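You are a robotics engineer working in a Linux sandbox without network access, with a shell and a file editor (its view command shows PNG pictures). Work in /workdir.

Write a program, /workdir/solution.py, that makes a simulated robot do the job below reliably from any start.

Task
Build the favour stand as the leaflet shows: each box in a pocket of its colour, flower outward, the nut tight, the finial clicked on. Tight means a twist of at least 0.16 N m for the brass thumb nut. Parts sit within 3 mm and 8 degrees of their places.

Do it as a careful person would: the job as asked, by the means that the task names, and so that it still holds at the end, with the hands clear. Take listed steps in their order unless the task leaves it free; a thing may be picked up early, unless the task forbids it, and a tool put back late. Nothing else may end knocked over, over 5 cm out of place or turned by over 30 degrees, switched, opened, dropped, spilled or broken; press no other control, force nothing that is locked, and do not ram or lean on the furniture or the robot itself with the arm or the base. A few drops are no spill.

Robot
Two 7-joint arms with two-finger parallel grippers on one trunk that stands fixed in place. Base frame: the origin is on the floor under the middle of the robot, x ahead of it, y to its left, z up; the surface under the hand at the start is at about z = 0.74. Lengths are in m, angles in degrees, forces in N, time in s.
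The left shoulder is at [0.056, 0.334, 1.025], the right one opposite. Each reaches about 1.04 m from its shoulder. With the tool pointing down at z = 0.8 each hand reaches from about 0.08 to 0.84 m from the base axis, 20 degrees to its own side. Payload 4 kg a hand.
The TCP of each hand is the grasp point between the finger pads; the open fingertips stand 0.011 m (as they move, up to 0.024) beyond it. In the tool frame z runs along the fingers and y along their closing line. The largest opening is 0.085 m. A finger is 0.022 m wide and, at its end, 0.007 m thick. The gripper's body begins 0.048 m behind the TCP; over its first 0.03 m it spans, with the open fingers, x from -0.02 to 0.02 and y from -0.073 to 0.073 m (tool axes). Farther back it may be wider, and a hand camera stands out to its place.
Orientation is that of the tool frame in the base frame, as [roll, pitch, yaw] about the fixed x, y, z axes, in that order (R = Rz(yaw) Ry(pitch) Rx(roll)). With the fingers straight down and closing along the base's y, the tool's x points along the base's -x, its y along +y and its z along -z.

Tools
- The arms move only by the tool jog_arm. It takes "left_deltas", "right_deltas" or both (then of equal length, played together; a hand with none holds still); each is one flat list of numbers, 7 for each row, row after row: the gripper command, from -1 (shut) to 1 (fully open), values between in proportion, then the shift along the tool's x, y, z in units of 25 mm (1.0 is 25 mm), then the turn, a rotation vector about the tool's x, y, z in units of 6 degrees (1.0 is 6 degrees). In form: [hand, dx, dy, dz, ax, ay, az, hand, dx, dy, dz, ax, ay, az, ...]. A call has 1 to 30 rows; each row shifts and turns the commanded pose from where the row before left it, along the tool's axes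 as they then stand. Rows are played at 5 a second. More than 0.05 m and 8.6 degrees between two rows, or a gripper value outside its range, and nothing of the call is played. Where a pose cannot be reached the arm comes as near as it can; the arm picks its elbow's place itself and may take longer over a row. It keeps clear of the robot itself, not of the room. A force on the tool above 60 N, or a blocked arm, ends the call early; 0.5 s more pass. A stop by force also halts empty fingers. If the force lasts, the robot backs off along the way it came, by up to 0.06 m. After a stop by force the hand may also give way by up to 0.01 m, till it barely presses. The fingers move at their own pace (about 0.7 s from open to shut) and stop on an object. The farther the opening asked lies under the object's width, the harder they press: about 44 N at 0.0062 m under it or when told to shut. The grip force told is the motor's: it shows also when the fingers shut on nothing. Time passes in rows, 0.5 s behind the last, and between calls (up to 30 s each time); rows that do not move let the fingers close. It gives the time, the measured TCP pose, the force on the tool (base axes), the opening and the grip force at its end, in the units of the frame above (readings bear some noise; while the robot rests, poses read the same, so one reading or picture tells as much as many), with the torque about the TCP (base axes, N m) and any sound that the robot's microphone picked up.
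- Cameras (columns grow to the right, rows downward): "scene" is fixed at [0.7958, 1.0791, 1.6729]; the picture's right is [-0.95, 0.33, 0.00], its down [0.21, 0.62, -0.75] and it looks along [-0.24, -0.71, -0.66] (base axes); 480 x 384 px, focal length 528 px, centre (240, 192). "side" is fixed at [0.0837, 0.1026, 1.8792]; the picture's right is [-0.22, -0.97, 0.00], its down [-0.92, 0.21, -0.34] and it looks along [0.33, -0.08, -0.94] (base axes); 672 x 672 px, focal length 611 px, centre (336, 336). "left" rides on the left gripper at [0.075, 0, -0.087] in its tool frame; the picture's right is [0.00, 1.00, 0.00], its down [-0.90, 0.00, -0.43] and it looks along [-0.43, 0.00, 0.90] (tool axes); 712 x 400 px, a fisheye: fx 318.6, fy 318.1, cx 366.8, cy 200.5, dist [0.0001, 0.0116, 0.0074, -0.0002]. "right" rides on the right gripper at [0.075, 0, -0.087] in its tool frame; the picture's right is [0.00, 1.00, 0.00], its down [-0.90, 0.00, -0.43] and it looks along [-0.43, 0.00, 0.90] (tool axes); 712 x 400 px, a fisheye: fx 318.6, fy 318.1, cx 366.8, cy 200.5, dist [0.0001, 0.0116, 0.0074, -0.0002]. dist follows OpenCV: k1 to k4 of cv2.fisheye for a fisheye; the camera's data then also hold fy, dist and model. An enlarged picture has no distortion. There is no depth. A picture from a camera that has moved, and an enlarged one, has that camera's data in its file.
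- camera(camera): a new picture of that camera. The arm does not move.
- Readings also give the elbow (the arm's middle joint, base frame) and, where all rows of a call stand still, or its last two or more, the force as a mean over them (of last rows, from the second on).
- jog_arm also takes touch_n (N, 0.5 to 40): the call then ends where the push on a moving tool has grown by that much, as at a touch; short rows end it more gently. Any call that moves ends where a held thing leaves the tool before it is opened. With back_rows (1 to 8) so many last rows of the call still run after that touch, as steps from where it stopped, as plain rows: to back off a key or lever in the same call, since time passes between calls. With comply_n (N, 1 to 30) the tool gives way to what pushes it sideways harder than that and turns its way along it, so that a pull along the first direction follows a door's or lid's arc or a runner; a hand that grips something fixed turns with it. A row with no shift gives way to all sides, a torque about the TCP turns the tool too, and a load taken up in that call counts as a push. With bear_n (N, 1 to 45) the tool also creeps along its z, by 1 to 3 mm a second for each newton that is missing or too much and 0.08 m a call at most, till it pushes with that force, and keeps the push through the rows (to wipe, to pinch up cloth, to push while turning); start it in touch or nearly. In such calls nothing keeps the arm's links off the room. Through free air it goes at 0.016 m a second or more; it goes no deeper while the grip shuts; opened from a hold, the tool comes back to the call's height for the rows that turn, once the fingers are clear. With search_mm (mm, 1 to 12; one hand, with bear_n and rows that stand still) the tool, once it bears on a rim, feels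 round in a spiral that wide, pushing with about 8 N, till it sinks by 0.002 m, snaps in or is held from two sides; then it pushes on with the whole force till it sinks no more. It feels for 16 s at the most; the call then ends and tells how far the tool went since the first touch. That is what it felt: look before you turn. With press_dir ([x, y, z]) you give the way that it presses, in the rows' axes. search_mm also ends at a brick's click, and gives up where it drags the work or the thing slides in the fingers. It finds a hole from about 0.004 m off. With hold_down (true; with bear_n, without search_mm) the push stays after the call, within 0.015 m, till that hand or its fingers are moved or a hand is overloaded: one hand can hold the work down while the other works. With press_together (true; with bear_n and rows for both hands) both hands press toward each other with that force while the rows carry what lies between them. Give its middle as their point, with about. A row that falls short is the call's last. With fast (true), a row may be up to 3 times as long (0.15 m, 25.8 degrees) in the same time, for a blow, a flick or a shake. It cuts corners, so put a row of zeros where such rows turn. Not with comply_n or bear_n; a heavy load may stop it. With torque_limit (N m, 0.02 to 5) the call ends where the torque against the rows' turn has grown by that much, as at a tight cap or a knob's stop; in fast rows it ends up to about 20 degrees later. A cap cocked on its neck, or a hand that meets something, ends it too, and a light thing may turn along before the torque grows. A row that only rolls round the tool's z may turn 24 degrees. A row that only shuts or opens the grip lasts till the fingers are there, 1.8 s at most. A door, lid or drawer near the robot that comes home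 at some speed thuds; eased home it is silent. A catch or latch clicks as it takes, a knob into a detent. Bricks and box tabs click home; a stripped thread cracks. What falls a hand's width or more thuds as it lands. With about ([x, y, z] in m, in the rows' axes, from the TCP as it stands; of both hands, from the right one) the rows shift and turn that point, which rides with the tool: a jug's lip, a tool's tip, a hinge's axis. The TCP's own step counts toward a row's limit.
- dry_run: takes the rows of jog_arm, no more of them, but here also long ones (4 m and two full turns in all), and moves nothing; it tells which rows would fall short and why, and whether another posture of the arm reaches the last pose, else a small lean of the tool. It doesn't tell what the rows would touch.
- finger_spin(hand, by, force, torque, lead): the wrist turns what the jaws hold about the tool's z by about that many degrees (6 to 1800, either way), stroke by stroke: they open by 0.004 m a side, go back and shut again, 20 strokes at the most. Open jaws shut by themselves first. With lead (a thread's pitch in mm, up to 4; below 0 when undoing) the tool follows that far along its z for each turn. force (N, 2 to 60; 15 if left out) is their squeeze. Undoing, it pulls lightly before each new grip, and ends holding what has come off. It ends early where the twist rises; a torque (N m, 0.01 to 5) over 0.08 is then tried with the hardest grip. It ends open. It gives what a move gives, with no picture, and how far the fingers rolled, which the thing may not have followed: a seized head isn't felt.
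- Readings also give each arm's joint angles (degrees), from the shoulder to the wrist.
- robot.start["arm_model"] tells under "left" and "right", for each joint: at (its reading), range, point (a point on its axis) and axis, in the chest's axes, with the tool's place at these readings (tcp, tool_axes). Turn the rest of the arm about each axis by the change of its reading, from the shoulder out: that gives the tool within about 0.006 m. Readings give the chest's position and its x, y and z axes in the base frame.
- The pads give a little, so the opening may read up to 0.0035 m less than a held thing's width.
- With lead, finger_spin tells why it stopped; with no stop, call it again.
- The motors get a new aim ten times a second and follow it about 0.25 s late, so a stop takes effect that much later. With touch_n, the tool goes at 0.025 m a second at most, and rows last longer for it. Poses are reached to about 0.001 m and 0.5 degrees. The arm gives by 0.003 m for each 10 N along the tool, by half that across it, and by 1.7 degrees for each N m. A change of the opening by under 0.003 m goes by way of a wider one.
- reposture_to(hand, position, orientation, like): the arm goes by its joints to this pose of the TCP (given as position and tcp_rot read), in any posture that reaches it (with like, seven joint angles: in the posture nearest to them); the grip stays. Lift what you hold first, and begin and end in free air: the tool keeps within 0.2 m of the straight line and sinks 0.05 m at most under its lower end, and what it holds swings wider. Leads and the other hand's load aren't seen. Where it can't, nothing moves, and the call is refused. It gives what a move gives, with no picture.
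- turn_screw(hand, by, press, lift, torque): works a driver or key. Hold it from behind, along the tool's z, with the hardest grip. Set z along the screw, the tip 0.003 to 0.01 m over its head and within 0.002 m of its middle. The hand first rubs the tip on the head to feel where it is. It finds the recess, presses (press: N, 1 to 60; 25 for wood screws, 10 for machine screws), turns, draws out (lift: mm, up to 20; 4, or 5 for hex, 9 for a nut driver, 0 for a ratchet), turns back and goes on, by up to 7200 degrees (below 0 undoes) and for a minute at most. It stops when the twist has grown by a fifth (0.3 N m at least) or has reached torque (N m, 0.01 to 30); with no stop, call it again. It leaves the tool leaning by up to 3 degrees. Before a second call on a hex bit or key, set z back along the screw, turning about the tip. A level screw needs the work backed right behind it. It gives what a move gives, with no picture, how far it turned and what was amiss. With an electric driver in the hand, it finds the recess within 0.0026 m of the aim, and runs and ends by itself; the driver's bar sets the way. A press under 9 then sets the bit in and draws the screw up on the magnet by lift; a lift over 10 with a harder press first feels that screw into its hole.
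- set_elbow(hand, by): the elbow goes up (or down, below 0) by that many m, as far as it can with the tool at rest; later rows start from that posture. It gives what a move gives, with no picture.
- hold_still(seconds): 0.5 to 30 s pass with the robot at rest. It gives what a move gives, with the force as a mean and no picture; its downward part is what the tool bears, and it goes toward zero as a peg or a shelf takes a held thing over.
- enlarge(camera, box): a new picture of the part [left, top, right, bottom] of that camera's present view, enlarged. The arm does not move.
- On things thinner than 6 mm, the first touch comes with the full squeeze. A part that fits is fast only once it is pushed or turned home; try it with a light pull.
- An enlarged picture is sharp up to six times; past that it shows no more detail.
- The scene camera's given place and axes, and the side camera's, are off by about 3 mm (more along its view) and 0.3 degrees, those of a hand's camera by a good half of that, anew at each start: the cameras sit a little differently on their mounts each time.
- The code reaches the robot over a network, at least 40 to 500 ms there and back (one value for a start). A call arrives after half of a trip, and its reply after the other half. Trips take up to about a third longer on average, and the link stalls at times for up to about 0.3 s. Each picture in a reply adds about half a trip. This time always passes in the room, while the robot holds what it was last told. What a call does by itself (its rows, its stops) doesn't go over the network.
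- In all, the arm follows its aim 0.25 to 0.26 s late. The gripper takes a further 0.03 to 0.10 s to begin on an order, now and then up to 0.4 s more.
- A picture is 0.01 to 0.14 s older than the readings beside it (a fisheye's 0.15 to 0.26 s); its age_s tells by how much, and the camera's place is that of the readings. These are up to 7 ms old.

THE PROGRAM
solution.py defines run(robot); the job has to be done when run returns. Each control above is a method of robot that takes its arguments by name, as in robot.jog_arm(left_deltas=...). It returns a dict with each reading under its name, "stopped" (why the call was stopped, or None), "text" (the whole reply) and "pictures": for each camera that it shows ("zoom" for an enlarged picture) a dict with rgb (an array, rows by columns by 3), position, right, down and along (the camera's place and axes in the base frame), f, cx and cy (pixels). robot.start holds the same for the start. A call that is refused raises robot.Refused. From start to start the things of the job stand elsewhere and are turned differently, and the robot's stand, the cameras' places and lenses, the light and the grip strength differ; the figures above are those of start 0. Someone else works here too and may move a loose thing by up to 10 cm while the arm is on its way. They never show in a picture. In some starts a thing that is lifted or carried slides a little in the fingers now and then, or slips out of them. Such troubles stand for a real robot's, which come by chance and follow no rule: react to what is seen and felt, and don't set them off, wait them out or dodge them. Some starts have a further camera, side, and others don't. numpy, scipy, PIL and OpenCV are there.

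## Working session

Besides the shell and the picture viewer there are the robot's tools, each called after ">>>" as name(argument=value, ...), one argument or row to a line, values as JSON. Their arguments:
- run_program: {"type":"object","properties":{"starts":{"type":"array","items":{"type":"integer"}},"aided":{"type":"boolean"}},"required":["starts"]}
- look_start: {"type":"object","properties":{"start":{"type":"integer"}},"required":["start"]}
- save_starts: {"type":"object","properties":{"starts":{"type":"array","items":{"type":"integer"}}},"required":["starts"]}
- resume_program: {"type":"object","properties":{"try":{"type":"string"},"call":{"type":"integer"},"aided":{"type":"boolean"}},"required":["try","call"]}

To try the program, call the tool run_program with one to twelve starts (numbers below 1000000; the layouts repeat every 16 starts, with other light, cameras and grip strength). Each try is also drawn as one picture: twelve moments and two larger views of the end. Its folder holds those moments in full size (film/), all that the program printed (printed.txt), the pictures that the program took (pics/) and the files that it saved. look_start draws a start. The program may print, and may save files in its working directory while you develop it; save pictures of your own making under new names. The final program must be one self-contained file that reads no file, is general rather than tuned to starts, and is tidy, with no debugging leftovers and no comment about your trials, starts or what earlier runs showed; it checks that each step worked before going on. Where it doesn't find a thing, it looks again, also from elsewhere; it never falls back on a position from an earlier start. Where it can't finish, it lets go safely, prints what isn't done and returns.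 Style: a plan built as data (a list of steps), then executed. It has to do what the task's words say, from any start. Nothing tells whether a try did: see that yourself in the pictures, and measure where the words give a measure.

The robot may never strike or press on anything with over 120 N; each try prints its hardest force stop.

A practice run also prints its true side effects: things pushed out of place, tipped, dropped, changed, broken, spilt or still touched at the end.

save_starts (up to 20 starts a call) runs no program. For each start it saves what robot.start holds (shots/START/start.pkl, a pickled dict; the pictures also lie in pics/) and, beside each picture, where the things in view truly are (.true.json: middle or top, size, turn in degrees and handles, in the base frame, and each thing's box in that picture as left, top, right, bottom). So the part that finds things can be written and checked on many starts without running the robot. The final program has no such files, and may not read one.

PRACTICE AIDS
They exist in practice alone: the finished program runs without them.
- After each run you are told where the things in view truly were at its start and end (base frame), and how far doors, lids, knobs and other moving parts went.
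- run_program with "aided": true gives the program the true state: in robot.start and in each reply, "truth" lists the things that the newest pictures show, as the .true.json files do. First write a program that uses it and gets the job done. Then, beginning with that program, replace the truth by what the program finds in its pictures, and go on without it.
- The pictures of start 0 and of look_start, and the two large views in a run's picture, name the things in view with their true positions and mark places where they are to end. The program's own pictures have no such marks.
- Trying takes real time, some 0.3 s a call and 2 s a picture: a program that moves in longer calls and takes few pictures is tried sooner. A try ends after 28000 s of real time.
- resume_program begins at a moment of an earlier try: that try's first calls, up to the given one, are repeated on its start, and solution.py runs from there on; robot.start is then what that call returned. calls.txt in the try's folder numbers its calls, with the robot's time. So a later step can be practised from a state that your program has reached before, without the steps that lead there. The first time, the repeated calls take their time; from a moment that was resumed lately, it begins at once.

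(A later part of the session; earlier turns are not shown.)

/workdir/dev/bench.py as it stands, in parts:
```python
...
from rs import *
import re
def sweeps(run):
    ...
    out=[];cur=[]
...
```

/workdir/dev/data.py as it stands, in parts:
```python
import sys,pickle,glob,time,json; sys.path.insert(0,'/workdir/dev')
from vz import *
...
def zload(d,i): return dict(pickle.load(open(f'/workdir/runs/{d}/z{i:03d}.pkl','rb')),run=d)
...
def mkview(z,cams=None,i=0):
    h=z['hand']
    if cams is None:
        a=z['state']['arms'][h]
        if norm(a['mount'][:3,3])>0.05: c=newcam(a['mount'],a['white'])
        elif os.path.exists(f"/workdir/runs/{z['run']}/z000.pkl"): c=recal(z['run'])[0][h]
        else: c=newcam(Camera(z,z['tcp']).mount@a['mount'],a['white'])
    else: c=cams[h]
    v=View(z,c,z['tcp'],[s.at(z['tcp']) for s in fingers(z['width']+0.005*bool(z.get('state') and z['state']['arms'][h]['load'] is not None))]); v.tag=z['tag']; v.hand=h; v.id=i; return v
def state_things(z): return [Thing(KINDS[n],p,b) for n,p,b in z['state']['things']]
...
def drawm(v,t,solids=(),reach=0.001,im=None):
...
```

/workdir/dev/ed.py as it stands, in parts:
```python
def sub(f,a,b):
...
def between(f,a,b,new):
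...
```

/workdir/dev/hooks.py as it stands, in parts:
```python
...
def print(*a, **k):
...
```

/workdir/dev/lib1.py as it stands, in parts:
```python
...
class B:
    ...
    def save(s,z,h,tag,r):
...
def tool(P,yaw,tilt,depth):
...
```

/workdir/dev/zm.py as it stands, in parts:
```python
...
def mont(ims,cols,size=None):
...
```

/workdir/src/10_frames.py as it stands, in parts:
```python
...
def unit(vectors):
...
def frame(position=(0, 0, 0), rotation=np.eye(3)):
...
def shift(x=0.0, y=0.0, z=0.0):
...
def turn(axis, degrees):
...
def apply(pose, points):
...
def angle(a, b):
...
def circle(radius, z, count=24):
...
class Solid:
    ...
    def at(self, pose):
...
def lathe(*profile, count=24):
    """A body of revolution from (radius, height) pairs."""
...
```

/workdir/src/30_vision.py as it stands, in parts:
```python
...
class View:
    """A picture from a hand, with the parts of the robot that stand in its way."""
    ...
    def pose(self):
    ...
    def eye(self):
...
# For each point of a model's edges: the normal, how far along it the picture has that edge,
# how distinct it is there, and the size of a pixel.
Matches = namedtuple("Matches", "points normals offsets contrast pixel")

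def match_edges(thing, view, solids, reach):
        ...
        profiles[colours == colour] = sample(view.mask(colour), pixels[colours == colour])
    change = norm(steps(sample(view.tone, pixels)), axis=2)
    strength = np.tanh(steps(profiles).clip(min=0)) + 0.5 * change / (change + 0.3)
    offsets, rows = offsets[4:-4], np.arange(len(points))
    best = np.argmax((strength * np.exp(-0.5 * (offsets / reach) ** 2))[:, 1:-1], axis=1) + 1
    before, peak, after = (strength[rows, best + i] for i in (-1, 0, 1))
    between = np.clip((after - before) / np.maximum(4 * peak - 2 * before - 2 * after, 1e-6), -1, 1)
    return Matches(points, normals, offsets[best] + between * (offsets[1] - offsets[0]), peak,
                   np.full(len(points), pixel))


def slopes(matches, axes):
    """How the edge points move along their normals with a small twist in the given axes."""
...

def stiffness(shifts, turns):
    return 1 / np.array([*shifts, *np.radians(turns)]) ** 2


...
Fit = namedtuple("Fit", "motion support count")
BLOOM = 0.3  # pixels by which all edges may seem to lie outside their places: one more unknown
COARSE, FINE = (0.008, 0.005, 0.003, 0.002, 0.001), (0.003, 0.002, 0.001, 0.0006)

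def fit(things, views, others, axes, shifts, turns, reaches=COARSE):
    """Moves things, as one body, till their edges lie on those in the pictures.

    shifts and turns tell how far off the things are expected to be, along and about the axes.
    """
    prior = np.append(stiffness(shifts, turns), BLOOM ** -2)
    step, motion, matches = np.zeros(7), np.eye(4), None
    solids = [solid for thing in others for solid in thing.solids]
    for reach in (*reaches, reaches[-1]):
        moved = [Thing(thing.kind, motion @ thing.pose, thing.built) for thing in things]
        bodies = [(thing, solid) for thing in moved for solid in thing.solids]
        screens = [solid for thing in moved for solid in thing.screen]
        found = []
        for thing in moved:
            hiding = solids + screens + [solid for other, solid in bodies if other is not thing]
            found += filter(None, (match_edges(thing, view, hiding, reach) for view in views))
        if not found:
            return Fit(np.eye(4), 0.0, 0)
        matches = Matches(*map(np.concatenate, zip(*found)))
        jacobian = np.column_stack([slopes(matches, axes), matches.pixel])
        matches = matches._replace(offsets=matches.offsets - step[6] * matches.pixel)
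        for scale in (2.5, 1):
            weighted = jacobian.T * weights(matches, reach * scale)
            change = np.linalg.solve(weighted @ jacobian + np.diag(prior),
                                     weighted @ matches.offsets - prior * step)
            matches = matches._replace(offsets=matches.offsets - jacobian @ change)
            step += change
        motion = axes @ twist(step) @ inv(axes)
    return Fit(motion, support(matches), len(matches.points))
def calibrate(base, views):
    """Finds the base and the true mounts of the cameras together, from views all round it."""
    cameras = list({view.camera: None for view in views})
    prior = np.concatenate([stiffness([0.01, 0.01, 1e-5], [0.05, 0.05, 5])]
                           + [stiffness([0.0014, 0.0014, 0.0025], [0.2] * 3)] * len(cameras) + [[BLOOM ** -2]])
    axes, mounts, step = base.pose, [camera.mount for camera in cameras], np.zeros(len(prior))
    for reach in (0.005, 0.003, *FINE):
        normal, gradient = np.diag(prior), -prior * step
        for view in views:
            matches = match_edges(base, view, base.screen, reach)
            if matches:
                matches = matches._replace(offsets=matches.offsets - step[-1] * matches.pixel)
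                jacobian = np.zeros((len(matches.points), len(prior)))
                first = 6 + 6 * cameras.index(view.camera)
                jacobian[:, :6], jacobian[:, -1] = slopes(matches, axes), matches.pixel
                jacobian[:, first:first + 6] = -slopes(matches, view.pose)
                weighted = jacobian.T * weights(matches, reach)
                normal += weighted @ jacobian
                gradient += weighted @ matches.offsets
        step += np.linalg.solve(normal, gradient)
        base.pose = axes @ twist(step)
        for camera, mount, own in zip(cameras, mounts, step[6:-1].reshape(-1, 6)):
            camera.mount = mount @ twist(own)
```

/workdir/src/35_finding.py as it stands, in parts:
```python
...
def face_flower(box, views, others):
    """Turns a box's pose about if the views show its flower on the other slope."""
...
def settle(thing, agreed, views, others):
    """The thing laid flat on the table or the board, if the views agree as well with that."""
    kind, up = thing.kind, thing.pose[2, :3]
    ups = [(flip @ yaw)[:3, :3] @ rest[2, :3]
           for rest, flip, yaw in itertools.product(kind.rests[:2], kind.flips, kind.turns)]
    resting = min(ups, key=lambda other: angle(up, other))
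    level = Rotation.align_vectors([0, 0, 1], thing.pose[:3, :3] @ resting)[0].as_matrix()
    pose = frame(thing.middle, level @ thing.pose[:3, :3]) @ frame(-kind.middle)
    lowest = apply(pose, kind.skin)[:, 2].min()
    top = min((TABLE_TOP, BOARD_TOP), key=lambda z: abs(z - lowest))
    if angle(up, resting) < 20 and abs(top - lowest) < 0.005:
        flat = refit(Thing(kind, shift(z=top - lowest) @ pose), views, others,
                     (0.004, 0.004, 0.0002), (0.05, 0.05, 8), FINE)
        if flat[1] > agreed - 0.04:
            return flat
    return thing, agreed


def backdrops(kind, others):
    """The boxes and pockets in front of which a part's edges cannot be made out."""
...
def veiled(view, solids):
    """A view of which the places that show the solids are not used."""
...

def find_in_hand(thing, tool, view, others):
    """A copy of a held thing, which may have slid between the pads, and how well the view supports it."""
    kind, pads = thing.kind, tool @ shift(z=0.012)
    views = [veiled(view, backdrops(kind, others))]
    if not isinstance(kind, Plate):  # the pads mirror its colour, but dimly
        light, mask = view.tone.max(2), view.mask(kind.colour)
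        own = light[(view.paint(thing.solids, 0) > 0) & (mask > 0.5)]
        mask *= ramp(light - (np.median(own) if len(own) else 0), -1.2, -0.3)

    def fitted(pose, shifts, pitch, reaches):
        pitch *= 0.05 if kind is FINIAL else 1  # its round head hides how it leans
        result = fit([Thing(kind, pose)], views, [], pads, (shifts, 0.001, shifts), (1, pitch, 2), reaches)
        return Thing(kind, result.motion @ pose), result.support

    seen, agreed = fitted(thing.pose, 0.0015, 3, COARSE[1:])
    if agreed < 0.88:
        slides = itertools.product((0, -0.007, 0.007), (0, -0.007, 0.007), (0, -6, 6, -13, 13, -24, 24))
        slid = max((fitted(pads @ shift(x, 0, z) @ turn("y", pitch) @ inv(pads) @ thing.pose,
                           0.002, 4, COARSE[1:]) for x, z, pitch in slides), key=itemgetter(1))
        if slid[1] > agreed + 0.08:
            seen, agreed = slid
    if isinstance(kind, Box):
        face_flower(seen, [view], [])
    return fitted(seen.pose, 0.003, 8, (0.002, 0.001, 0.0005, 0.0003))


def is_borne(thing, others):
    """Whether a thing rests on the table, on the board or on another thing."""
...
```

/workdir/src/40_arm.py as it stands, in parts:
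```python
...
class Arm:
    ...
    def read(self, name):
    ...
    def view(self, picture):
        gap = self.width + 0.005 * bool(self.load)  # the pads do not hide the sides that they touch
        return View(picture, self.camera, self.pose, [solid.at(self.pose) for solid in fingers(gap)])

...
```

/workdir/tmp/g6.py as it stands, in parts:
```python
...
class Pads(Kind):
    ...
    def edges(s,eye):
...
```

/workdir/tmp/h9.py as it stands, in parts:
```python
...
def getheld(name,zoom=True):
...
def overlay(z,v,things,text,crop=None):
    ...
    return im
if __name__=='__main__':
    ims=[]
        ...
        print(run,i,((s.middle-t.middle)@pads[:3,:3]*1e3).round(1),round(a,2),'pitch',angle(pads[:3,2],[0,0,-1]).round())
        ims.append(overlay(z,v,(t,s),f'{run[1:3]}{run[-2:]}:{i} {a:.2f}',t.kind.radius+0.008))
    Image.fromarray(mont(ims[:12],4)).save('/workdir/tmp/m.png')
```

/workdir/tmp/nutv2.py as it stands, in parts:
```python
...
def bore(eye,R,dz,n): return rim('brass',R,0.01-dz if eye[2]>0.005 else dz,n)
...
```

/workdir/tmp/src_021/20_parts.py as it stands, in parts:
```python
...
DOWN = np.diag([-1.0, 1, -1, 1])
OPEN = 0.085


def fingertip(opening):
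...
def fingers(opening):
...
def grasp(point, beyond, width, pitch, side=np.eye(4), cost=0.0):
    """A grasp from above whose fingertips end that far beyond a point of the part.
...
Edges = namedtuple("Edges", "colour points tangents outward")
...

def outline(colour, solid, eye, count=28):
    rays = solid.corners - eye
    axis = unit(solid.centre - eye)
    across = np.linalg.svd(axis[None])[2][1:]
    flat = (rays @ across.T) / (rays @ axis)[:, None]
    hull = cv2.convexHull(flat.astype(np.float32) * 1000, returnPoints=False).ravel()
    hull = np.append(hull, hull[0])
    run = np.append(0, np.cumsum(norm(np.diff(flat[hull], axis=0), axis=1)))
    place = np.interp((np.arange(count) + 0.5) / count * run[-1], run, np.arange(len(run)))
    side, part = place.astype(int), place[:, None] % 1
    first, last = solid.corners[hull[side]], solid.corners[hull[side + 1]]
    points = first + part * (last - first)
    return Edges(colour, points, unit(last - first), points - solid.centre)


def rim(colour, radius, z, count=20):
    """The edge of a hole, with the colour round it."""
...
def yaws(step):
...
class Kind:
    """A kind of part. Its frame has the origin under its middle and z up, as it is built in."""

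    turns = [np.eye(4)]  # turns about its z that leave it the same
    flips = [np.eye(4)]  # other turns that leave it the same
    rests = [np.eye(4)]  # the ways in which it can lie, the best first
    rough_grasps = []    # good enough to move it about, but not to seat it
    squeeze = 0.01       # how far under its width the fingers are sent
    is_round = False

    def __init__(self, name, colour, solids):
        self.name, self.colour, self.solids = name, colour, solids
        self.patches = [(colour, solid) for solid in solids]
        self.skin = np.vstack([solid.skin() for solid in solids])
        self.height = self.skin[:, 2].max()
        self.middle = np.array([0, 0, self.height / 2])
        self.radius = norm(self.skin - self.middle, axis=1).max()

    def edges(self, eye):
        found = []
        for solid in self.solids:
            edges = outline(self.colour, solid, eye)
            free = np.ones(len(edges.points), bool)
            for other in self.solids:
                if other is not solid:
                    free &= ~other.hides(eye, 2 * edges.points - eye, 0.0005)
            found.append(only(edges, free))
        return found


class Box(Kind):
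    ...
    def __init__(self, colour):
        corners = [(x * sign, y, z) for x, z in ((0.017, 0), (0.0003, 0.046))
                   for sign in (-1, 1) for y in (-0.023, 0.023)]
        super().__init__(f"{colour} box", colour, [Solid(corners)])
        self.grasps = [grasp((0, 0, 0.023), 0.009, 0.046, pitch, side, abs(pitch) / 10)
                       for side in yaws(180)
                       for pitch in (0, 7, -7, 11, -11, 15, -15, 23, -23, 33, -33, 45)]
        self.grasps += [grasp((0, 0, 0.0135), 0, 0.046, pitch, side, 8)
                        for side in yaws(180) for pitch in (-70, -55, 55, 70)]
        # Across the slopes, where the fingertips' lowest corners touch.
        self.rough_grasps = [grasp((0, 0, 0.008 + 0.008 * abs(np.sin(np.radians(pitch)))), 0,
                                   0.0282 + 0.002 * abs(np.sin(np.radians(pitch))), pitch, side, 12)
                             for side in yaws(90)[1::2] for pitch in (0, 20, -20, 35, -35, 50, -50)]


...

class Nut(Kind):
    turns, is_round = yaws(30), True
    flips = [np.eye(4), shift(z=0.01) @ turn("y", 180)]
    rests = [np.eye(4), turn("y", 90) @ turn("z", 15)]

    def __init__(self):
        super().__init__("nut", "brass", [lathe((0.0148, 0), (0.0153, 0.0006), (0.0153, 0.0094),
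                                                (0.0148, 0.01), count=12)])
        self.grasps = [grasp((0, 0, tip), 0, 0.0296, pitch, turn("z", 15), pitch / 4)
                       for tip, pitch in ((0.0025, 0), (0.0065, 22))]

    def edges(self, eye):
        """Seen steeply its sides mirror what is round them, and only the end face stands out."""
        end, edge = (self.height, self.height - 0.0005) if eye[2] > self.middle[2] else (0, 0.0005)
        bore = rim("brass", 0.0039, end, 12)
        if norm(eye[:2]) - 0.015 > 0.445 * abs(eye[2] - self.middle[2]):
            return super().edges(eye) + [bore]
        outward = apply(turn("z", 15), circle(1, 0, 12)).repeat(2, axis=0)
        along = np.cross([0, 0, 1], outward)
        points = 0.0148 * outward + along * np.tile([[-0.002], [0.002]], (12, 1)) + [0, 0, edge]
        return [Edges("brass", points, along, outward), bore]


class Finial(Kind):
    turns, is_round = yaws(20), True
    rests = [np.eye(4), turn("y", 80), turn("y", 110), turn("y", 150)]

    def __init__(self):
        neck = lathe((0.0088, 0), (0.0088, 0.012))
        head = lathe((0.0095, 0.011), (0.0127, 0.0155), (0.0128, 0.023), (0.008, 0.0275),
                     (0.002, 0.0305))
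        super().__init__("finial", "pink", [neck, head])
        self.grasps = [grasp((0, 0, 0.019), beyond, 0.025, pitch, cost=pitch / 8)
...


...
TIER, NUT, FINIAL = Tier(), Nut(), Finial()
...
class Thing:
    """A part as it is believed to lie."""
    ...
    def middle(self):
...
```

```bash
cd /workdir; cat dev/ed.py; cat > tmp/e1.py <<'EOF'
import sys; sys.path.insert(0,'/workdir/dev')
from ed import *
sub('2','''def outline(colour, solid, eye, count=28):
    rays = solid.corners - eye
''','''def outline(colour, solid, eye):
    rays, count = solid.corners - eye, 56 if norm(solid.centre - eye) < IN_HAND else 28
''')
sub('2','''OPEN = 0.085
''','''OPEN = 0.085
IN_HAND = 0.155  # what is nearer to the hand's camera lies between the fingers
''')
sub('2','''    squeeze = 0.01       # how far under its width the fingers are sent
''','''    squeeze = 0.01       # how far under its width the fingers are sent
    standoff = 0.0       # how far its origin is above what it stands on
''')
sub('2','''        corners = [(x * sign, y, z) for x, z in ((0.017, 0), (0.0003, 0.046))
                   for sign in (-1, 1) for y in (-0.023, 0.023)]
''','''        corners = [(x * sign, y, z) for x, z in ((0.0168, 0), (0.0003, 0.0457))
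                   for sign in (-1, 1) for y in (-0.0226, 0.0226)]
''')
sub('2','''class Nut(Kind):
    turns, is_round = yaws(30), True
''','''class Nut(Kind):
    """A twelve-sided knob; the low boss on which it stands is left out."""

    turns, is_round, standoff = yaws(30), True, 0.002
''')
sub('2','''        """Seen steeply its sides mirror what is round them, and only the end face stands out."""''',
'''        """Seen steeply or in the hand its sides mirror the room, and only the end face stands out."""''')
sub('2','''        if norm(eye[:2]) - 0.015 > 0.445 * abs(eye[2] - self.middle[2]):''','''        if norm(eye[:2]) - 0.015 > 0.445 * abs(eye[2] - self.middle[2]) and norm(eye) > IN_HAND:''')
sub('f','''    lowest = apply(pose, kind.skin)[:, 2].min()
    top =''','''    lowest = apply(pose, kind.skin)[:, 2].min() - kind.standoff * abs(resting[2])
    top =''')
sub('3','''BLOOM = 0.3  # pixels by which all edges may seem to lie outside their places: one more unknown
''','')
sub('3','''def stiffness(''','''def bloom(matches):
    """By about how much all edges may seem to lie outside their places: one more unknown of a fit."""
    return np.hypot(0.3 * matches.pixel, 0.0002)


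def stiffness(''')
sub('3','''np.append(stiffness(shifts, turns), BLOOM ** -2)''','''np.append(stiffness(shifts, turns), 1)''')
sub('3','''[slopes(matches, axes), matches.pixel])''','''[slopes(matches, axes), bloom(matches)])''')
sub('3','''matches.offsets - step[6] * matches.pixel)''','''matches.offsets - step[6] * bloom(matches))''')
sub('3','''[[BLOOM ** -2]])''','''[[1]])''')
sub('3','''matches.offsets - step[-1] * matches.pixel)''','''matches.offsets - step[-1] * bloom(matches))''')
sub('3','''slopes(matches, axes), matches.pixel
''','''slopes(matches, axes), bloom(matches)
''')
between('f','''def find_in_hand(''','''    def fitted(''','''def find_in_hand(thing, tool, view, others):
    """A copy of a held thing, which may have slid between the pads, and how well the view supports it."""
    kind, pads = thing.kind, tool @ shift(z=0.012)
    views = [veiled(view, backdrops(kind, others) + view.screen)]  # the pads mirror its colour

''')
sub('4','''        gap = self.width + 0.005 * bool(self.load)  # the pads do not hide the sides that they touch
        return View(picture, self.camera, self.pose, [solid.at(self.pose) for solid in fingers(gap)])''','''        return View(picture, self.camera, self.pose, [solid.at(self.pose) for solid in fingers(self.width)])''')
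EOF
cp -r src tmp/src_026; dev/py tmp/e1.py; sed -i "s/fingers(z\['width'\]+0.005\*bool(z.get('state') and z\['state'\]\['arms'\]\[h\]\['load'\] is not None))/fingers(z['width'])/" dev/data.py; grep -n "def fitted" -B6 -A20 src/35*
cat > tmp/h10.py <<'EOF'
from h9 import *
import collections
def report(verbose=True,names=('box','nut','finial','pillar','collar','tier')):
  for name in names:
    E=[]; ims=[]
    for run,i,z,v,t,others in getheld(name):
        T=[x for x in (z['truth'] or [])+(zload(run,i-1)['truth'] or []) if norm(np.subtract(x['centre'],t.middle))<0.02 and t.kind.name.split()[-1] in x['name']]
        s,a=find_in_hand(t,z['tcp'],v,others); R=z['tcp'][:3,:3]
        c=np.array(T[0]['centre']) if T else t.middle
        tl=lambda q:min(angle(q.pose[:3,2],[0,0,1]),angle(q.pose[:3,2],[0,0,-1]))
        e=(s.middle-c)@R*1e3; E.append([*e,tl(s)-(T[0]['tilt'] if T else 0),a])
        if verbose and name!='box' or verbose>1: print('  ',run[1:3]+run[-2:],i,name,'T' if T else '-','prior',((t.middle-c)@R*1e3).round(1),'fit',e.round(1),'tilt',T[0]['tilt'] if T else '','%.1f'%tl(s),round(a,2),'pitch',angle(R[:,2],[0,0,-1]).round())
        if name!='box': ims.append(overlay(z,v,(t,s),f'{run[1:3]}{run[-2:]}:{i} {a:.2f}',t.kind.radius+0.008))
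    print(name,len(E),'mean',np.mean(E,0).round(2),'std',np.std(E,0).round(2),'max',abs(np.array(E)).max(0).round(1))
    yield ims
if __name__=='__main__':
    ims=sum(report(int(sys.argv[1])),[]); Image.fromarray(mont(ims[:20],5)).save('/workdir/tmp/m.png')
EOF
dev/py tmp/h10.py 2
```

```text
def sub(f,a,b):
    f='/workdir/src/'+{'1':'10_frames','2':'20_parts','3':'30_vision','f':'35_finding','4':'40_arm','5':'50_planning','6':'60_job'}.get(f,f)+'.py'
    s=open(f).read(); assert s.count(a)==1,(f,s.count(a),a); open(f,'w').write(s.replace(a,b,1))
def between(f,a,b,new):
    f='/workdir/src/'+{'1':'10_frames','2':'20_parts','3':'30_vision','f':'35_finding','4':'40_arm','5':'50_planning','6':'60_job'}.get(f,f)+'.py'
    s=open(f).read(); assert s.count(a)==1,(f,s.count(a),a); i=s.index(a); j=s.index(b,i+1) if b else len(s); open(f,'w').write(s[:i]+new+s[j:])
200-
201-def find_in_hand(thing, tool, view, others):
202-    """A copy of a held thing, which may have slid between the pads, and how well the view supports it."""
203-    kind, pads = thing.kind, tool @ shift(z=0.012)
204-    views = [veiled(view, backdrops(kind, others) + view.screen)]  # the pads mirror its colour
205-
206:    def fitted(pose, shifts, pitch, reaches):
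207-        pitch *= 0.05 if kind is FINIAL else 1  # its round head hides how it leans
208-        result = fit([Thing(kind, pose)], views, [], pads, (shifts, 0.001, shifts), (1, pitch, 2), reaches)
209-        return Thing(kind, result.motion @ pose), result.support
210-
211-    seen, agreed = fitted(thing.pose, 0.0015, 3, COARSE[1:])
212-    if agreed < 0.88:
213-        slides = itertools.product((0, -0.007, 0.007), (0, -0.007, 0.007), (0, -6, 6, -13, 13, -24, 24))
214-        slid = max((fitted(pads @ shift(x, 0, z) @ turn("y", pitch) @ inv(pads) @ thing.pose,
215-                           0.002, 4, COARSE[1:]) for x, z, pitch in slides), key=itemgetter(1))
216-        if slid[1] > agreed + 0.08:
217-            seen, agreed = slid
218-    if isinstance(kind, Box):
219-        face_flower(seen, [view], [])
220-    return fitted(seen.pose, 0.003, 8, (0.002, 0.001, 0.0005, 0.0003))
221-
222-
223-def is_borne(thing, others):
224-    """Whether a thing rests on the table, on the board or on another thing."""
225-    skin = apply(thing.pose, thing.kind.skin)
226-    lowest = skin[:, 2].min()
   2646 24 box T prior [-0.1  0.4  0.8] fit [ 0.6  0.7 -0. ] tilt 0 1.5 1.0 pitch 0.0
   2646 41 box T prior [-0.1 -0.3 -0.3] fit [ 0.4 -0.  -0.8] tilt 0 0.5 1.0 pitch 0.0
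   2646 45 box T prior [ 1.2 -0.1  0.2] fit [ 0.5  0.1 -0.1] tilt 2 0.7 1.0 pitch 0.0
   2646 61 box T prior [-0.7 -0.2 -0. ] fit [ 0.1  0.1 -0.1] tilt 0 0.6 0.97 pitch 0.0
   2646 64 box T prior [-1.2  0.3  0.3] fit [-0.   0.6 -0.1] tilt 1 0.4 1.0 pitch 7.0
   2646 68 box T prior [-0.7 -0.2  0.2] fit [ 0.7  0.1 -0.9] tilt 0 1.0 1.0 pitch 0.0
   2646 72 box T prior [-2.5 -0.2  0.6] fit [-0.5  0.1  0.2] tilt 0 0.6 1.0 pitch 7.0
   2646 76 box T prior [-0.8 -0.3 -0.5] fit [ 0.5 -0.1 -0.8] tilt 0 0.7 1.0 pitch 7.0
   2646 80 box T prior [-1.1  0.2 -0.5] fit [-0.3  0.5 -0.4] tilt 1 0.5 1.0 pitch 11.0
   2646 119 box T prior [-1.6  0.4 -0.4] fit [-0.7  0.6  0. ] tilt 3 2.2 1.0 pitch 7.0
   2646 123 box T prior [-1.2 -0.7  1.5] fit [-0.5 -0.4  0.8] tilt 1 1.2 1.0 pitch 7.0
   2646 127 box T prior [-2.5 -0.2  1.3] fit [-0.3  0.1  0.5] tilt 0 1.1 1.0 pitch 15.0
   2646 131 box T prior [-1.3 -0.  -0.5] fit [-0.2  0.3 -0.5] tilt 0 0.5 1.0 pitch 7.0
   2649 24 box T prior [-0.2 -0.4 -0.5] fit [0.2 0.1 0.1] tilt 0 0.9 1.0 pitch 7.0
   2649 28 box T prior [-1.  -0.1 -0.1] fit [0.2 0.4 0.5] tilt 1 0.3 1.0 pitch 0.0
   2649 32 box T prior [-2.2 -0.4  2.5] fit [-0.4  0.1  0.7] tilt 1 0.8 1.0 pitch 7.0
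   2649 36 box T prior [-0.6 -0.2  1.9] fit [-0.6 -0.5  0.2] tilt 1 0.6 1.0 pitch 15.0
   2649 37 box T prior [-3.  -1.2  5.5] fit [-0.7 -0.9  1.6] tilt 7 6.6 1.0 pitch 22.0
   2649 52 box T prior [-0.7  0.2  0.5] fit [0.1 0.7 0.9] tilt 0 0.6 1.0 pitch 7.0
   2649 56 box T prior [-0.1 -0.2  0.1] fit [-0.6  0.3  0.5] tilt 0 0.9 1.0 pitch 7.0
   2649 60 box T prior [-0.8 -0.1  0.4] fit [0.4 0.4 0.9] tilt 0 0.9 1.0 pitch 7.0
   2649 64 box T prior [-1.   0.2 -0.3] fit [-0.3 -0.1  0.2] tilt 0 0.9 1.0 pitch 7.0
   2649 68 box T prior [-1.2  0.6  0.6] fit [ 0.4  1.2 -0.4] tilt 1 4.2 1.0 pitch 33.0
   2651 24 box T prior [-0.3 -0.2  0.4] fit [-0.2 -0.7  0.1] tilt 1 0.2 1.0 pitch 0.0
   2651 28 box T prior [-1.5 -0.3  0.6] fit [-0.2 -0.9  0.2] tilt 0 1.0 1.0 pitch 7.0
   2651 32 box T prior [-2.  -0.4  0.6] fit [-0.6 -0.2  1. ] tilt 0 1.0 1.0 pitch 0.0
   2651 36 box T prior [ 1.2  0.5 -4.3] fit [ 0.3 -0.   0.6] tilt 3 2.7 1.0 pitch 7.0
   2651 53 box T prior [-0.5 -0.2  0.1] fit [-0.4 -0.7 -0.4] tilt 0 1.4 1.0 pitch 0.0
   2651 57 box T prior [-0.7 -0.4  0.4] fit [ 0.5 -0.1  0.2] tilt 1 1.2 1.0 pitch 0.0
   2651 61 box T prior [-1.2 -0.3 -5.3] fit [ 0.5 -0.9 -0.3] tilt 4 2.6 1.0 pitch 7.0
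   2651 65 box T prior [-1.5 -0.3  0.4] fit [-0.3 -0.8  0.6] tilt 0 0.4 1.0 pitch 7.0
   2651 92 box T prior [-0.7  0.6  0.4] fit [0.3 0.8 0.5] tilt 1 0.9 1.0 pitch 0.0
   2651 96 box T prior [-0.4  0.2 -6.6] fit [-0.5  0.4 -1.2] tilt 2 1.3 1.0 pitch 0.0
   2651 100 box T prior [-1.1 -0.2  0.8] fit [-0.4 -0.2  1.4] tilt 1 0.7 1.0 pitch 7.0
   2651 104 box T prior [-1.   0.4 -1.3] fit [ 0.6 -0.1  0.2] tilt 1 0.3 1.0 pitch 0.0
box 35 mean [-0.03  0.02  0.16  0.26  1.  ] std [0.44 0.52 0.63 0.91 0.  ] max [0.7 1.2 1.6 3.2 1. ]
   2646 113 nut - prior [0. 0. 0.] fit [-2.9  0.5  3.4] tilt  4.6 0.96 pitch 22.0
   2649 87 nut - prior [0. 0. 0.] fit [ 1.3 -0.4 -1.5] tilt  0.5 0.81 pitch 0.0
   2649 89 nut - prior [0. 0. 0.] fit [ 2.2  0.8 -2.4] tilt  2.5 0.81 pitch 0.0
   2649 106 nut - prior [0. 0. 0.] fit [-0.5 -0.3  1.2] tilt  11.2 0.89 pitch 22.0
   2651 86 nut - prior [0. 0. 0.] fit [-5.7  0.2  4.9] tilt  5.3 0.77 pitch 0.0
nut 5 mean [-1.12  0.16  1.09  4.82  0.85] std [2.86 0.43 2.78 3.61 0.07] max [ 5.7  0.8  4.9 11.2  1. ]
   2646 136 finial - prior [0. 0. 0.] fit [ 2.6  0.5 -2.4] tilt  0.6 0.97 pitch 0.0
   2651 109 finial - prior [0. 0. 0.] fit [ 2.2 -0.6 -1.1] tilt  0.3 0.96 pitch 0.0
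finial 2 mean [ 2.42 -0.06 -1.75  0.41  0.96] std [0.21 0.52 0.63 0.15 0.01] max [2.6 0.6 2.4 0.6 1. ]
   2646 99 pillar T prior [-1.   0.1 -0.8] fit [-1.5  0.6  1.7] tilt 180 0.4 0.94 pitch 62.0
   2649 73 pillar T prior [-0.4 -0.3  0.3] fit [-1.  -0.6  1.4] tilt 0 0.1 0.98 pitch 41.0
   2651 70 pillar T prior [ 2.  -0.4 -1.9] fit [-1.3 -0.2  1.2] tilt 3 3.2 0.96 pitch 41.0
pillar 3 mean [ -1.29  -0.07   1.42 -59.75   0.96] std [ 0.21  0.48  0.2  84.72  0.02] max [  1.5   0.6   1.7 179.6   1. ]
   2646 108 collar T prior [-0.3 -0.7 -0.4] fit [ 0.1 -0.4  1.7] tilt 0 0.3 0.99 pitch 41.0
   2649 82 collar T prior [-1.6 -0.1  1.4] fit [-1.1 -0.5  0.9] tilt 2 2.3 0.98 pitch 41.0
   2651 79 collar T prior [-0.3 -0.1 -1. ] fit [-0.8  0.1  0.8] tilt 0 0.6 0.97 pitch 41.0
   2651 81 collar T prior [-1.9  1.8  2.3] fit [-0.8  0.6  1.8] tilt 0 0.3 0.96 pitch 41.0
collar 4 mean [-0.65 -0.06  1.3   0.38  0.97] std [0.45 0.45 0.45 0.12 0.01] max [1.1 0.6 1.8 0.6 1. ]
   2646 103 tier T prior [-1.4 -0.2 -2.3] fit [-0.  -0.2  0.2] tilt 5 4.6 1.0 pitch 38.0
   2649 77 tier T prior [-0.3  0.4 -1.3] fit [ 0.3  0.4 -0.3] tilt 0 0.6 1.0 pitch 38.0
   2651 74 tier T prior [ 2.6 -0.  -3.3] fit [-0.6  0.3  0.4] tilt 1 1.3 1.0 pitch 38.0
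tier 3 mean [-0.11  0.15  0.1   0.19  1.  ] std [0.39 0.25 0.26 0.39 0.  ] max [0.6 0.4 0.4 0.6 1. ]
```

View /workdir/tmp/m.png

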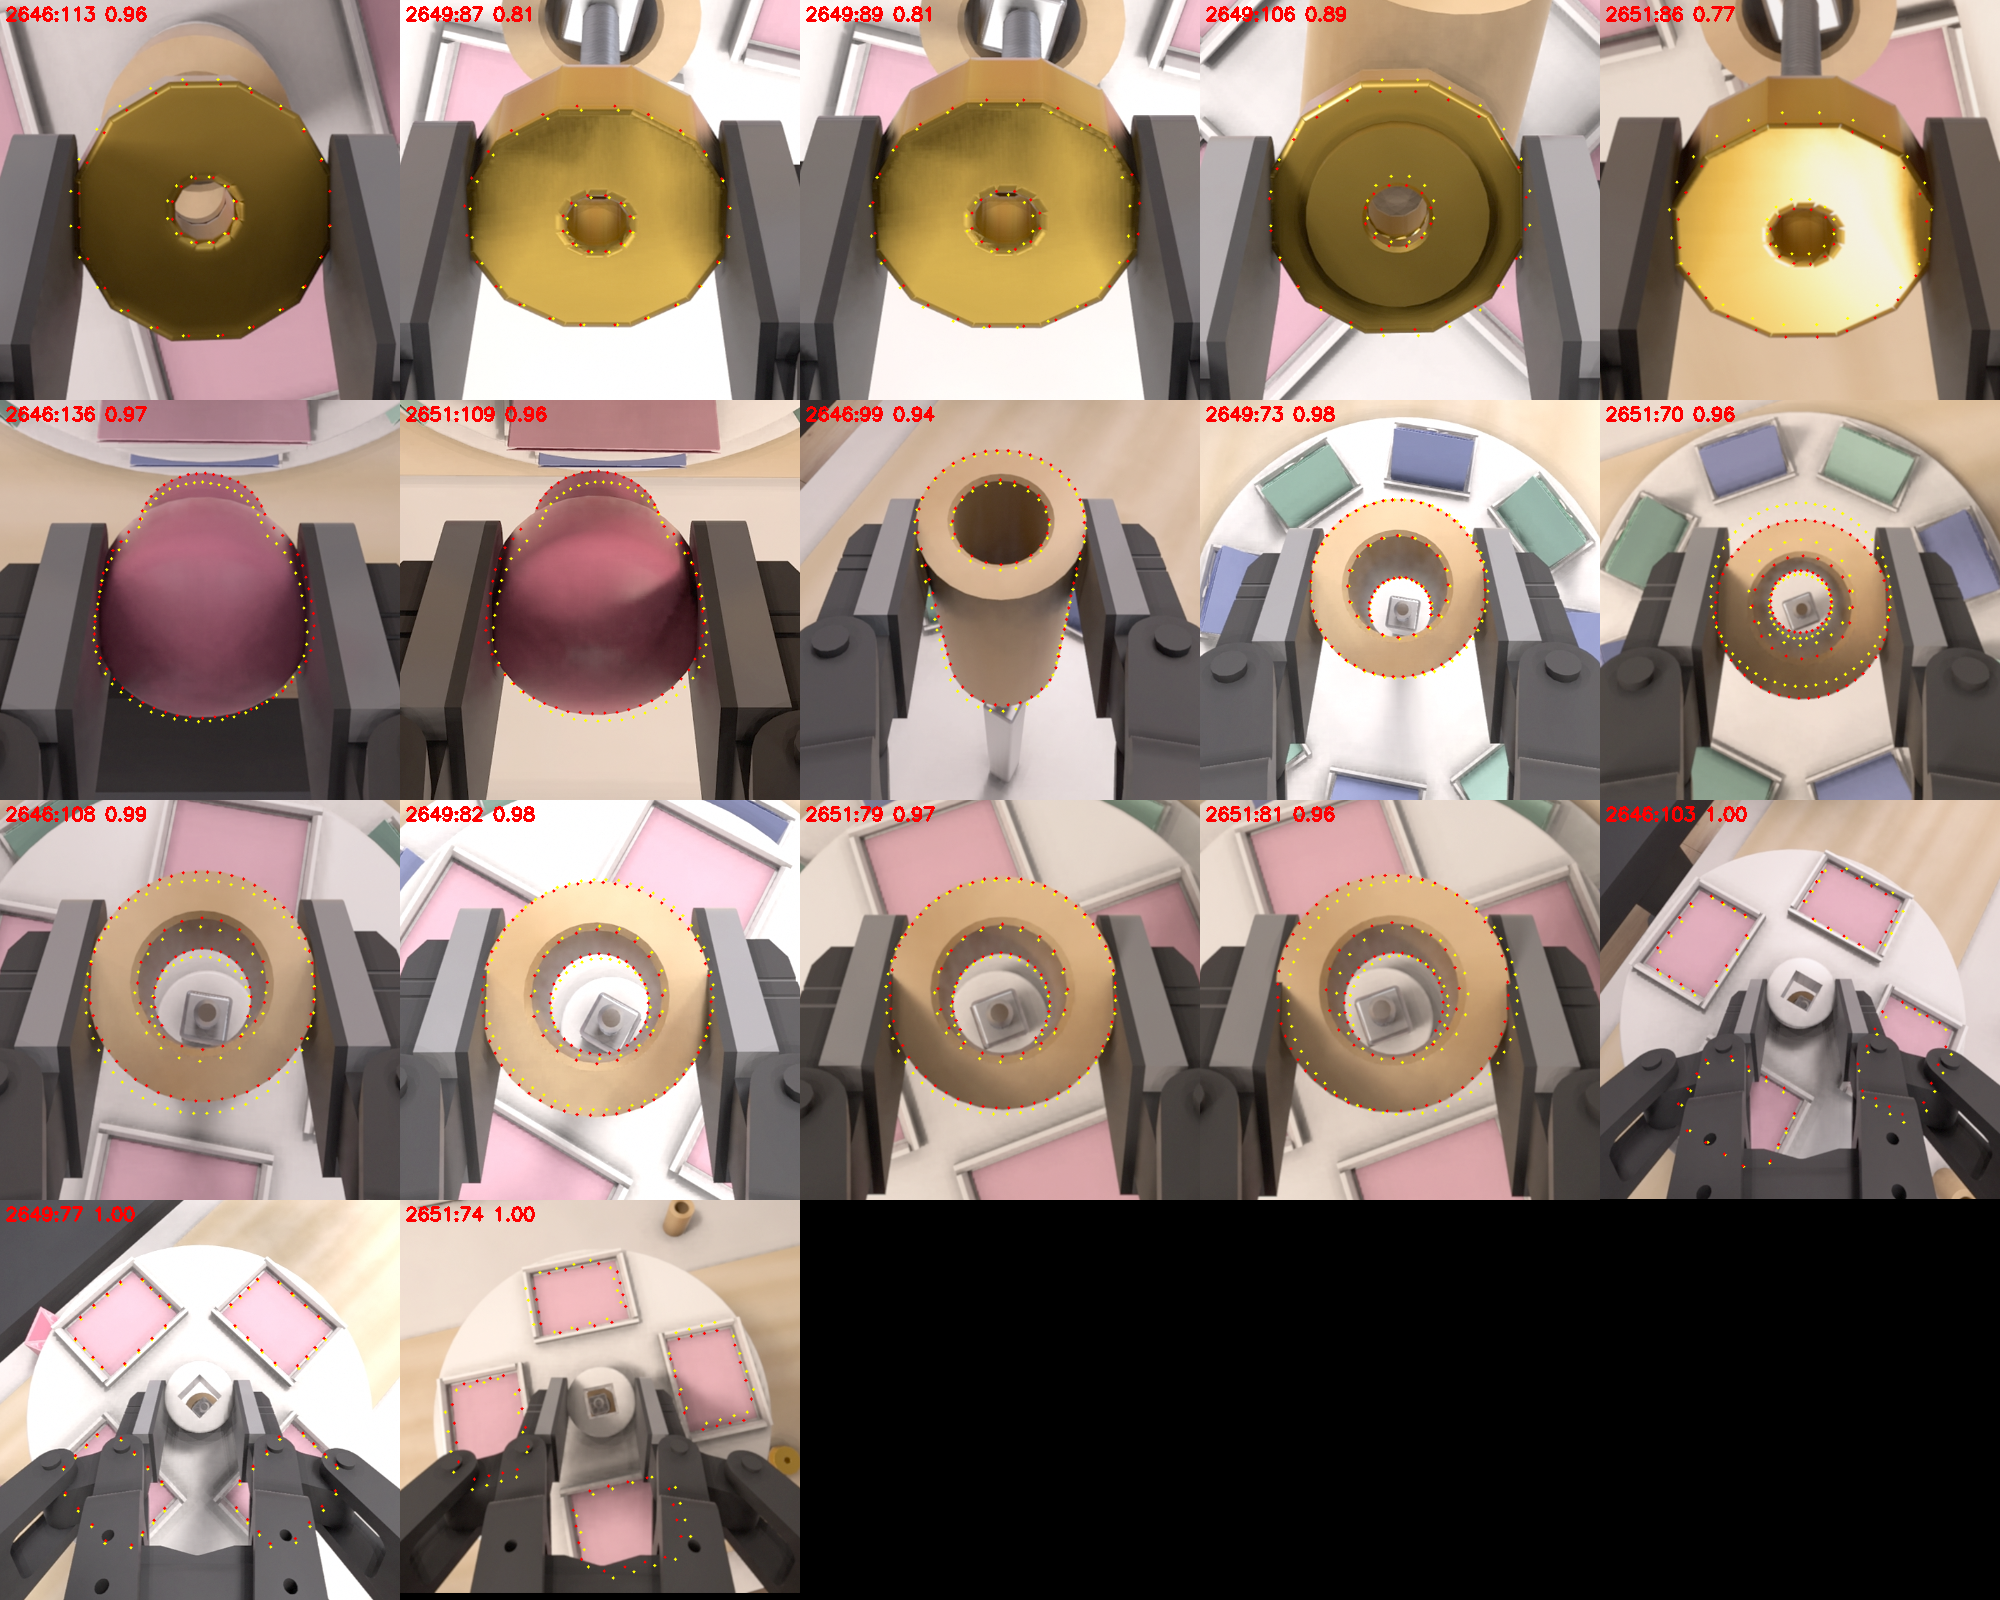

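```bash
cd /workdir; cat > tmp/e2.py <<'EOF'
import sys; sys.path.insert(0,'/workdir/dev')
from ed import *
between('f','''def find_in_hand(''','''def is_borne(''','''def find_in_hand(thing, tool, view, others):
    """A copy of a held thing, and how well the view supports it.

    It may have slid between the pads: mostly downward, and round their normal.
    """
    kind, normal = thing.kind, tool[:3, 1]
    level = unit(np.cross(normal, [0, 0, 1]))
    pads = frame(apply(tool, (0, 0, 0.012)), np.column_stack([level, normal, np.cross(level, normal)]))
    views = [veiled(view, backdrops(kind, others) + view.screen)]  # the pads mirror its colour
    leaning = 0.1 if kind in (NUT, FINIAL) else 1  # their outlines hide how they lean

    def fitted(pose, play, reaches):
        result = fit([Thing(kind, pose)], views, [], pads, (0.0007 * play, 0.001, 0.0025 * play),
                     (1, 3 * play * leaning, 2), reaches)
        return Thing(kind, result.motion @ pose), result.support

    seen, agreed = fitted(thing.pose, 1, COARSE[1:])
    if agreed < 0.88:
        pitches = leaning * np.array([0, -6, 6, -13, 13, -24, 24])
        slid = max((fitted(pads @ shift(x, 0, z) @ turn("y", pitch) @ inv(pads) @ thing.pose, 1.5, COARSE[1:])
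                    for x, z, pitch in itertools.product((0, -0.006, 0.006), (0, -0.007, -0.014), pitches)),
                   key=itemgetter(1))
        if slid[1] > agreed + 0.08:
            seen, agreed = slid
    if isinstance(kind, Box):
        face_flower(seen, [view], [])
    return fitted(seen.pose, 1 + leaning, (0.002, 0.001, 0.0005, 0.0003))


''')
sub('2','''        self.grasps = [grasp((0, 0, tip), 0, 0.0296, pitch, turn("z", 15), pitch / 4)
                       for tip, pitch in ((0.0025, 0), (0.0065, 22))]
''','''        # The first grasp is for turning it; with the last one the camera looks down the bore.
        self.grasps = [grasp((0, 0, tip), 0, 0.0296, pitch, turn("z", 15), cost)
                       for tip, pitch, cost in ((0.0025, 0, 8), (0.004, 18, 4), (0.006, 30, 0))]
''')
EOF
dev/py tmp/e2.py; dev/py tmp/h10.py 1
```

```text
box 35 mean [-0.16  0.02  0.36  0.15  1.  ] std [0.54 0.52 0.85 1.05 0.  ] max [2.1 1.2 3.8 3.4 1. ]
   2646 113 nut - prior [0. 0. 0.] fit [-1.7  0.5  2.2] tilt  0.1 0.92 pitch 22.0
   2649 87 nut - prior [0. 0. 0.] fit [ 1.2 -0.4 -1.5] tilt  0.3 0.83 pitch 0.0
   2649 89 nut - prior [0. 0. 0.] fit [ 1.1  0.8 -1.2] tilt  3.6 0.82 pitch 0.0
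   2649 106 nut - prior [0. 0. 0.] fit [-3.2 -0.4  4.4] tilt  2.6 0.83 pitch 22.0
   2651 86 nut - prior [0. 0. 0.] fit [-3.   0.1  1.5] tilt  1.0 0.75 pitch 0.0
nut 5 mean [-1.1   0.14  1.1   1.54  0.83] std [1.94 0.46 2.2  1.34 0.05] max [3.2 0.8 4.4 3.6 0.9]
   2646 136 finial - prior [0. 0. 0.] fit [ 1.7  0.5 -1. ] tilt  0.7 0.97 pitch 0.0
   2651 109 finial - prior [0. 0. 0.] fit [ 1.3 -0.6  0.1] tilt  0.2 0.95 pitch 0.0
finial 2 mean [ 1.48 -0.08 -0.42  0.42  0.96] std [0.18 0.54 0.56 0.24 0.01] max [1.7 0.6 1.  0.7 1. ]
   2646 99 pillar T prior [-1.   0.1 -0.8] fit [-1.5  0.6  1.6] tilt 180 0.4 0.94 pitch 62.0
   2649 73 pillar T prior [-0.4 -0.3  0.3] fit [-1.  -0.6  1.4] tilt 0 0.1 0.98 pitch 41.0
   2651 70 pillar T prior [ 2.  -0.4 -1.9] fit [-1.3 -0.2  1.2] tilt 3 3.2 0.96 pitch 41.0
pillar 3 mean [ -1.27  -0.07   1.4  -59.75   0.96] std [ 0.2   0.48  0.18 84.72  0.02] max [  1.5   0.6   1.6 179.6   1. ]
   2646 108 collar T prior [-0.3 -0.7 -0.4] fit [ 0.1 -0.4  1.7] tilt 0 0.3 0.99 pitch 41.0
   2649 82 collar T prior [-1.6 -0.1  1.4] fit [-1.1 -0.5  0.9] tilt 2 2.3 0.98 pitch 41.0
   2651 79 collar T prior [-0.3 -0.1 -1. ] fit [-0.8  0.1  0.8] tilt 0 0.6 0.97 pitch 41.0
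   2651 81 collar T prior [-1.9  1.8  2.3] fit [-0.8  0.6  1.8] tilt 0 0.3 0.96 pitch 41.0
collar 4 mean [-0.65 -0.06  1.29  0.38  0.97] std [0.45 0.45 0.45 0.12 0.01] max [1.1 0.6 1.8 0.6 1. ]
   2646 103 tier T prior [-1.4 -0.2 -2.3] fit [-0.  -0.2  0.2] tilt 5 4.7 1.0 pitch 38.0
   2649 77 tier T prior [-0.3  0.4 -1.3] fit [ 0.3  0.4 -0.2] tilt 0 0.6 1.0 pitch 38.0
   2651 74 tier T prior [ 2.6 -0.  -3.3] fit [-0.6  0.3  0.4] tilt 1 1.4 1.0 pitch 38.0
tier 3 mean [-0.14  0.15  0.12  0.21  1.  ] std [0.37 0.24 0.26 0.41 0.  ] max [0.6 0.4 0.4 0.6 1. ]
```

```bash
cd /workdir; cat > tmp/e3.py <<'EOF'
import sys; sys.path.insert(0,'/workdir/dev')
from ed import *
between('3','def bloom(','def stiffness(','')
sub('3','''# how distinct it is there, and the size of a pixel.
Matches = namedtuple("Matches", "points normals offsets contrast pixel")''','''# how distinct it is there, the size of a pixel, and by about how much all edges may seem to lie
# outside their places, which is one more unknown of a fit.
Matches = namedtuple("Matches", "points normals offsets contrast pixel bloom")''')
sub('3','''                   np.full(len(points), pixel))''','''                   *np.outer([pixel, np.hypot(0.3 * pixel, thing.kind.bevel)], np.ones(len(points))))''')
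s=open('/workdir/src/30_vision.py').read().replace('bloom(matches)','matches.bloom'); open('/workdir/src/30_vision.py','w').write(s)
sub('2','''    standoff = 0.0       # how''','''    bevel = 0.0002       # how vague its edges are
    standoff = 0.0       # how''')
sub('2','''turns, is_round, standoff = yaws(30), True, 0.002''','''turns, is_round, bevel, standoff = yaws(30), True, 0.0008, 0.002''')
sub('2','''    turns, is_round = yaws(20), True
    rests = [np.eye(4), turn("y", 80)''','''    turns, is_round, bevel = yaws(20), True, 0.0005
    rests = [np.eye(4), turn("y", 80)''')
sub('2','''lathe((0.0088, 0), (0.0088, 0.012))''','''lathe((0.009, 0), (0.009, 0.012))''')
EOF
dev/py tmp/e3.py; dev/py tmp/h10.py 1 | grep -E "nut|finial|^box"
```

```text
box 35 mean [-0.16  0.02  0.36  0.15  1.  ] std [0.54 0.52 0.85 1.05 0.  ] max [2.1 1.2 3.8 3.4 1. ]
   2646 113 nut - prior [0. 0. 0.] fit [-1.9  0.5  2.5] tilt  0.2 0.93 pitch 22.0
   2649 87 nut - prior [0. 0. 0.] fit [ 1.3 -0.4 -1.5] tilt  0.3 0.83 pitch 0.0
   2649 89 nut - prior [0. 0. 0.] fit [ 1.1  0.8 -1.2] tilt  3.6 0.82 pitch 0.0
   2649 106 nut - prior [0. 0. 0.] fit [-3.5 -0.4  4.9] tilt  2.7 0.83 pitch 22.0
   2651 86 nut - prior [0. 0. 0.] fit [-4.2  0.2  3. ] tilt  2.4 0.77 pitch 0.0
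nut 5 mean [-1.43  0.15  1.54  1.83  0.84] std [2.27 0.45 2.48 1.36 0.05] max [4.2 0.8 4.9 3.6 0.9]
   2646 136 finial - prior [0. 0. 0.] fit [0.8 0.4 0.2] tilt  0.5 0.95 pitch 0.0
   2651 109 finial - prior [0. 0. 0.] fit [ 0.5 -0.6  1.1] tilt  0.3 0.94 pitch 0.0
finial 2 mean [ 0.62 -0.1   0.63  0.38  0.94] std [0.15 0.52 0.47 0.07 0.01] max [0.8 0.6 1.1 0.5 0.9]
```

```bash
cd /workdir; cat > tmp/e4.py <<'EOF'
import sys; sys.path.insert(0,'/workdir/dev')
from ed import *
sub('2','''        bore = rim("brass", 0.0039, end, 12)
''','')
sub('2','''            return super().edges(eye) + [bore]''','''            return super().edges(eye) + [rim("brass", 0.0039, end, 12)]''')
sub('2','''        return [Edges("brass", points, along, outward), bore]''','''        return [Edges("brass", points, along, outward)]''')
sub('2','''circle(1, 0, 12)).repeat(2, axis=0)''','''circle(1, 0, 12)).repeat(3, axis=0)''')
sub('2','''0.0148 * outward + along * np.tile([[-0.002], [0.002]], (12, 1))''','''0.0146 * outward + along * np.tile([[-0.0025], [0], [0.0025]], (12, 1))''')
EOF
dev/py tmp/e4.py; cat > tmp/h11.py <<'EOF'
from h9 import *
ims=[]
for run,i,z,v,t,others in getheld('nut'):
    if run[-2:]!='46' and i in (86,87): t.pose=shift(z=0.002)@t.pose
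    s,a=find_in_hand(t,z['tcp'],v,others)
    print(run,i,((s.middle-t.middle)@z['tcp'][:3,:3]*1e3).round(1),((s.middle-t.middle)*1e3).round(1),round(a,2))
    im=drawm(veiled(v,v.screen),s,reach=0.0006,im=(255*(z['rgb']/255.)**0.7).astype(np.uint8)); ims.append(im[130:580,130:580])
Image.fromarray(mont(ims,3)).save('/workdir/tmp/m.png')
EOF
dev/py tmp/h11.py
```

```text
026_start46 113 [ 0.2  0.4 -0.8] [-0.2 -0.3  0.8] 1.0
026_start49 87 [ 0.3 -0.3  1.7] [-0.2 -0.4 -1.6] 0.81
026_start49 89 [0.2 0.7 0.2] [-0.4  0.6 -0.2] 0.77
026_start49 106 [ 0.  -0.4  0.3] [-0.1  0.3 -0.3] 1.0
026_start51 86 [ 0. -0. -0.] [ 0. -0.  0.] 0.86
```

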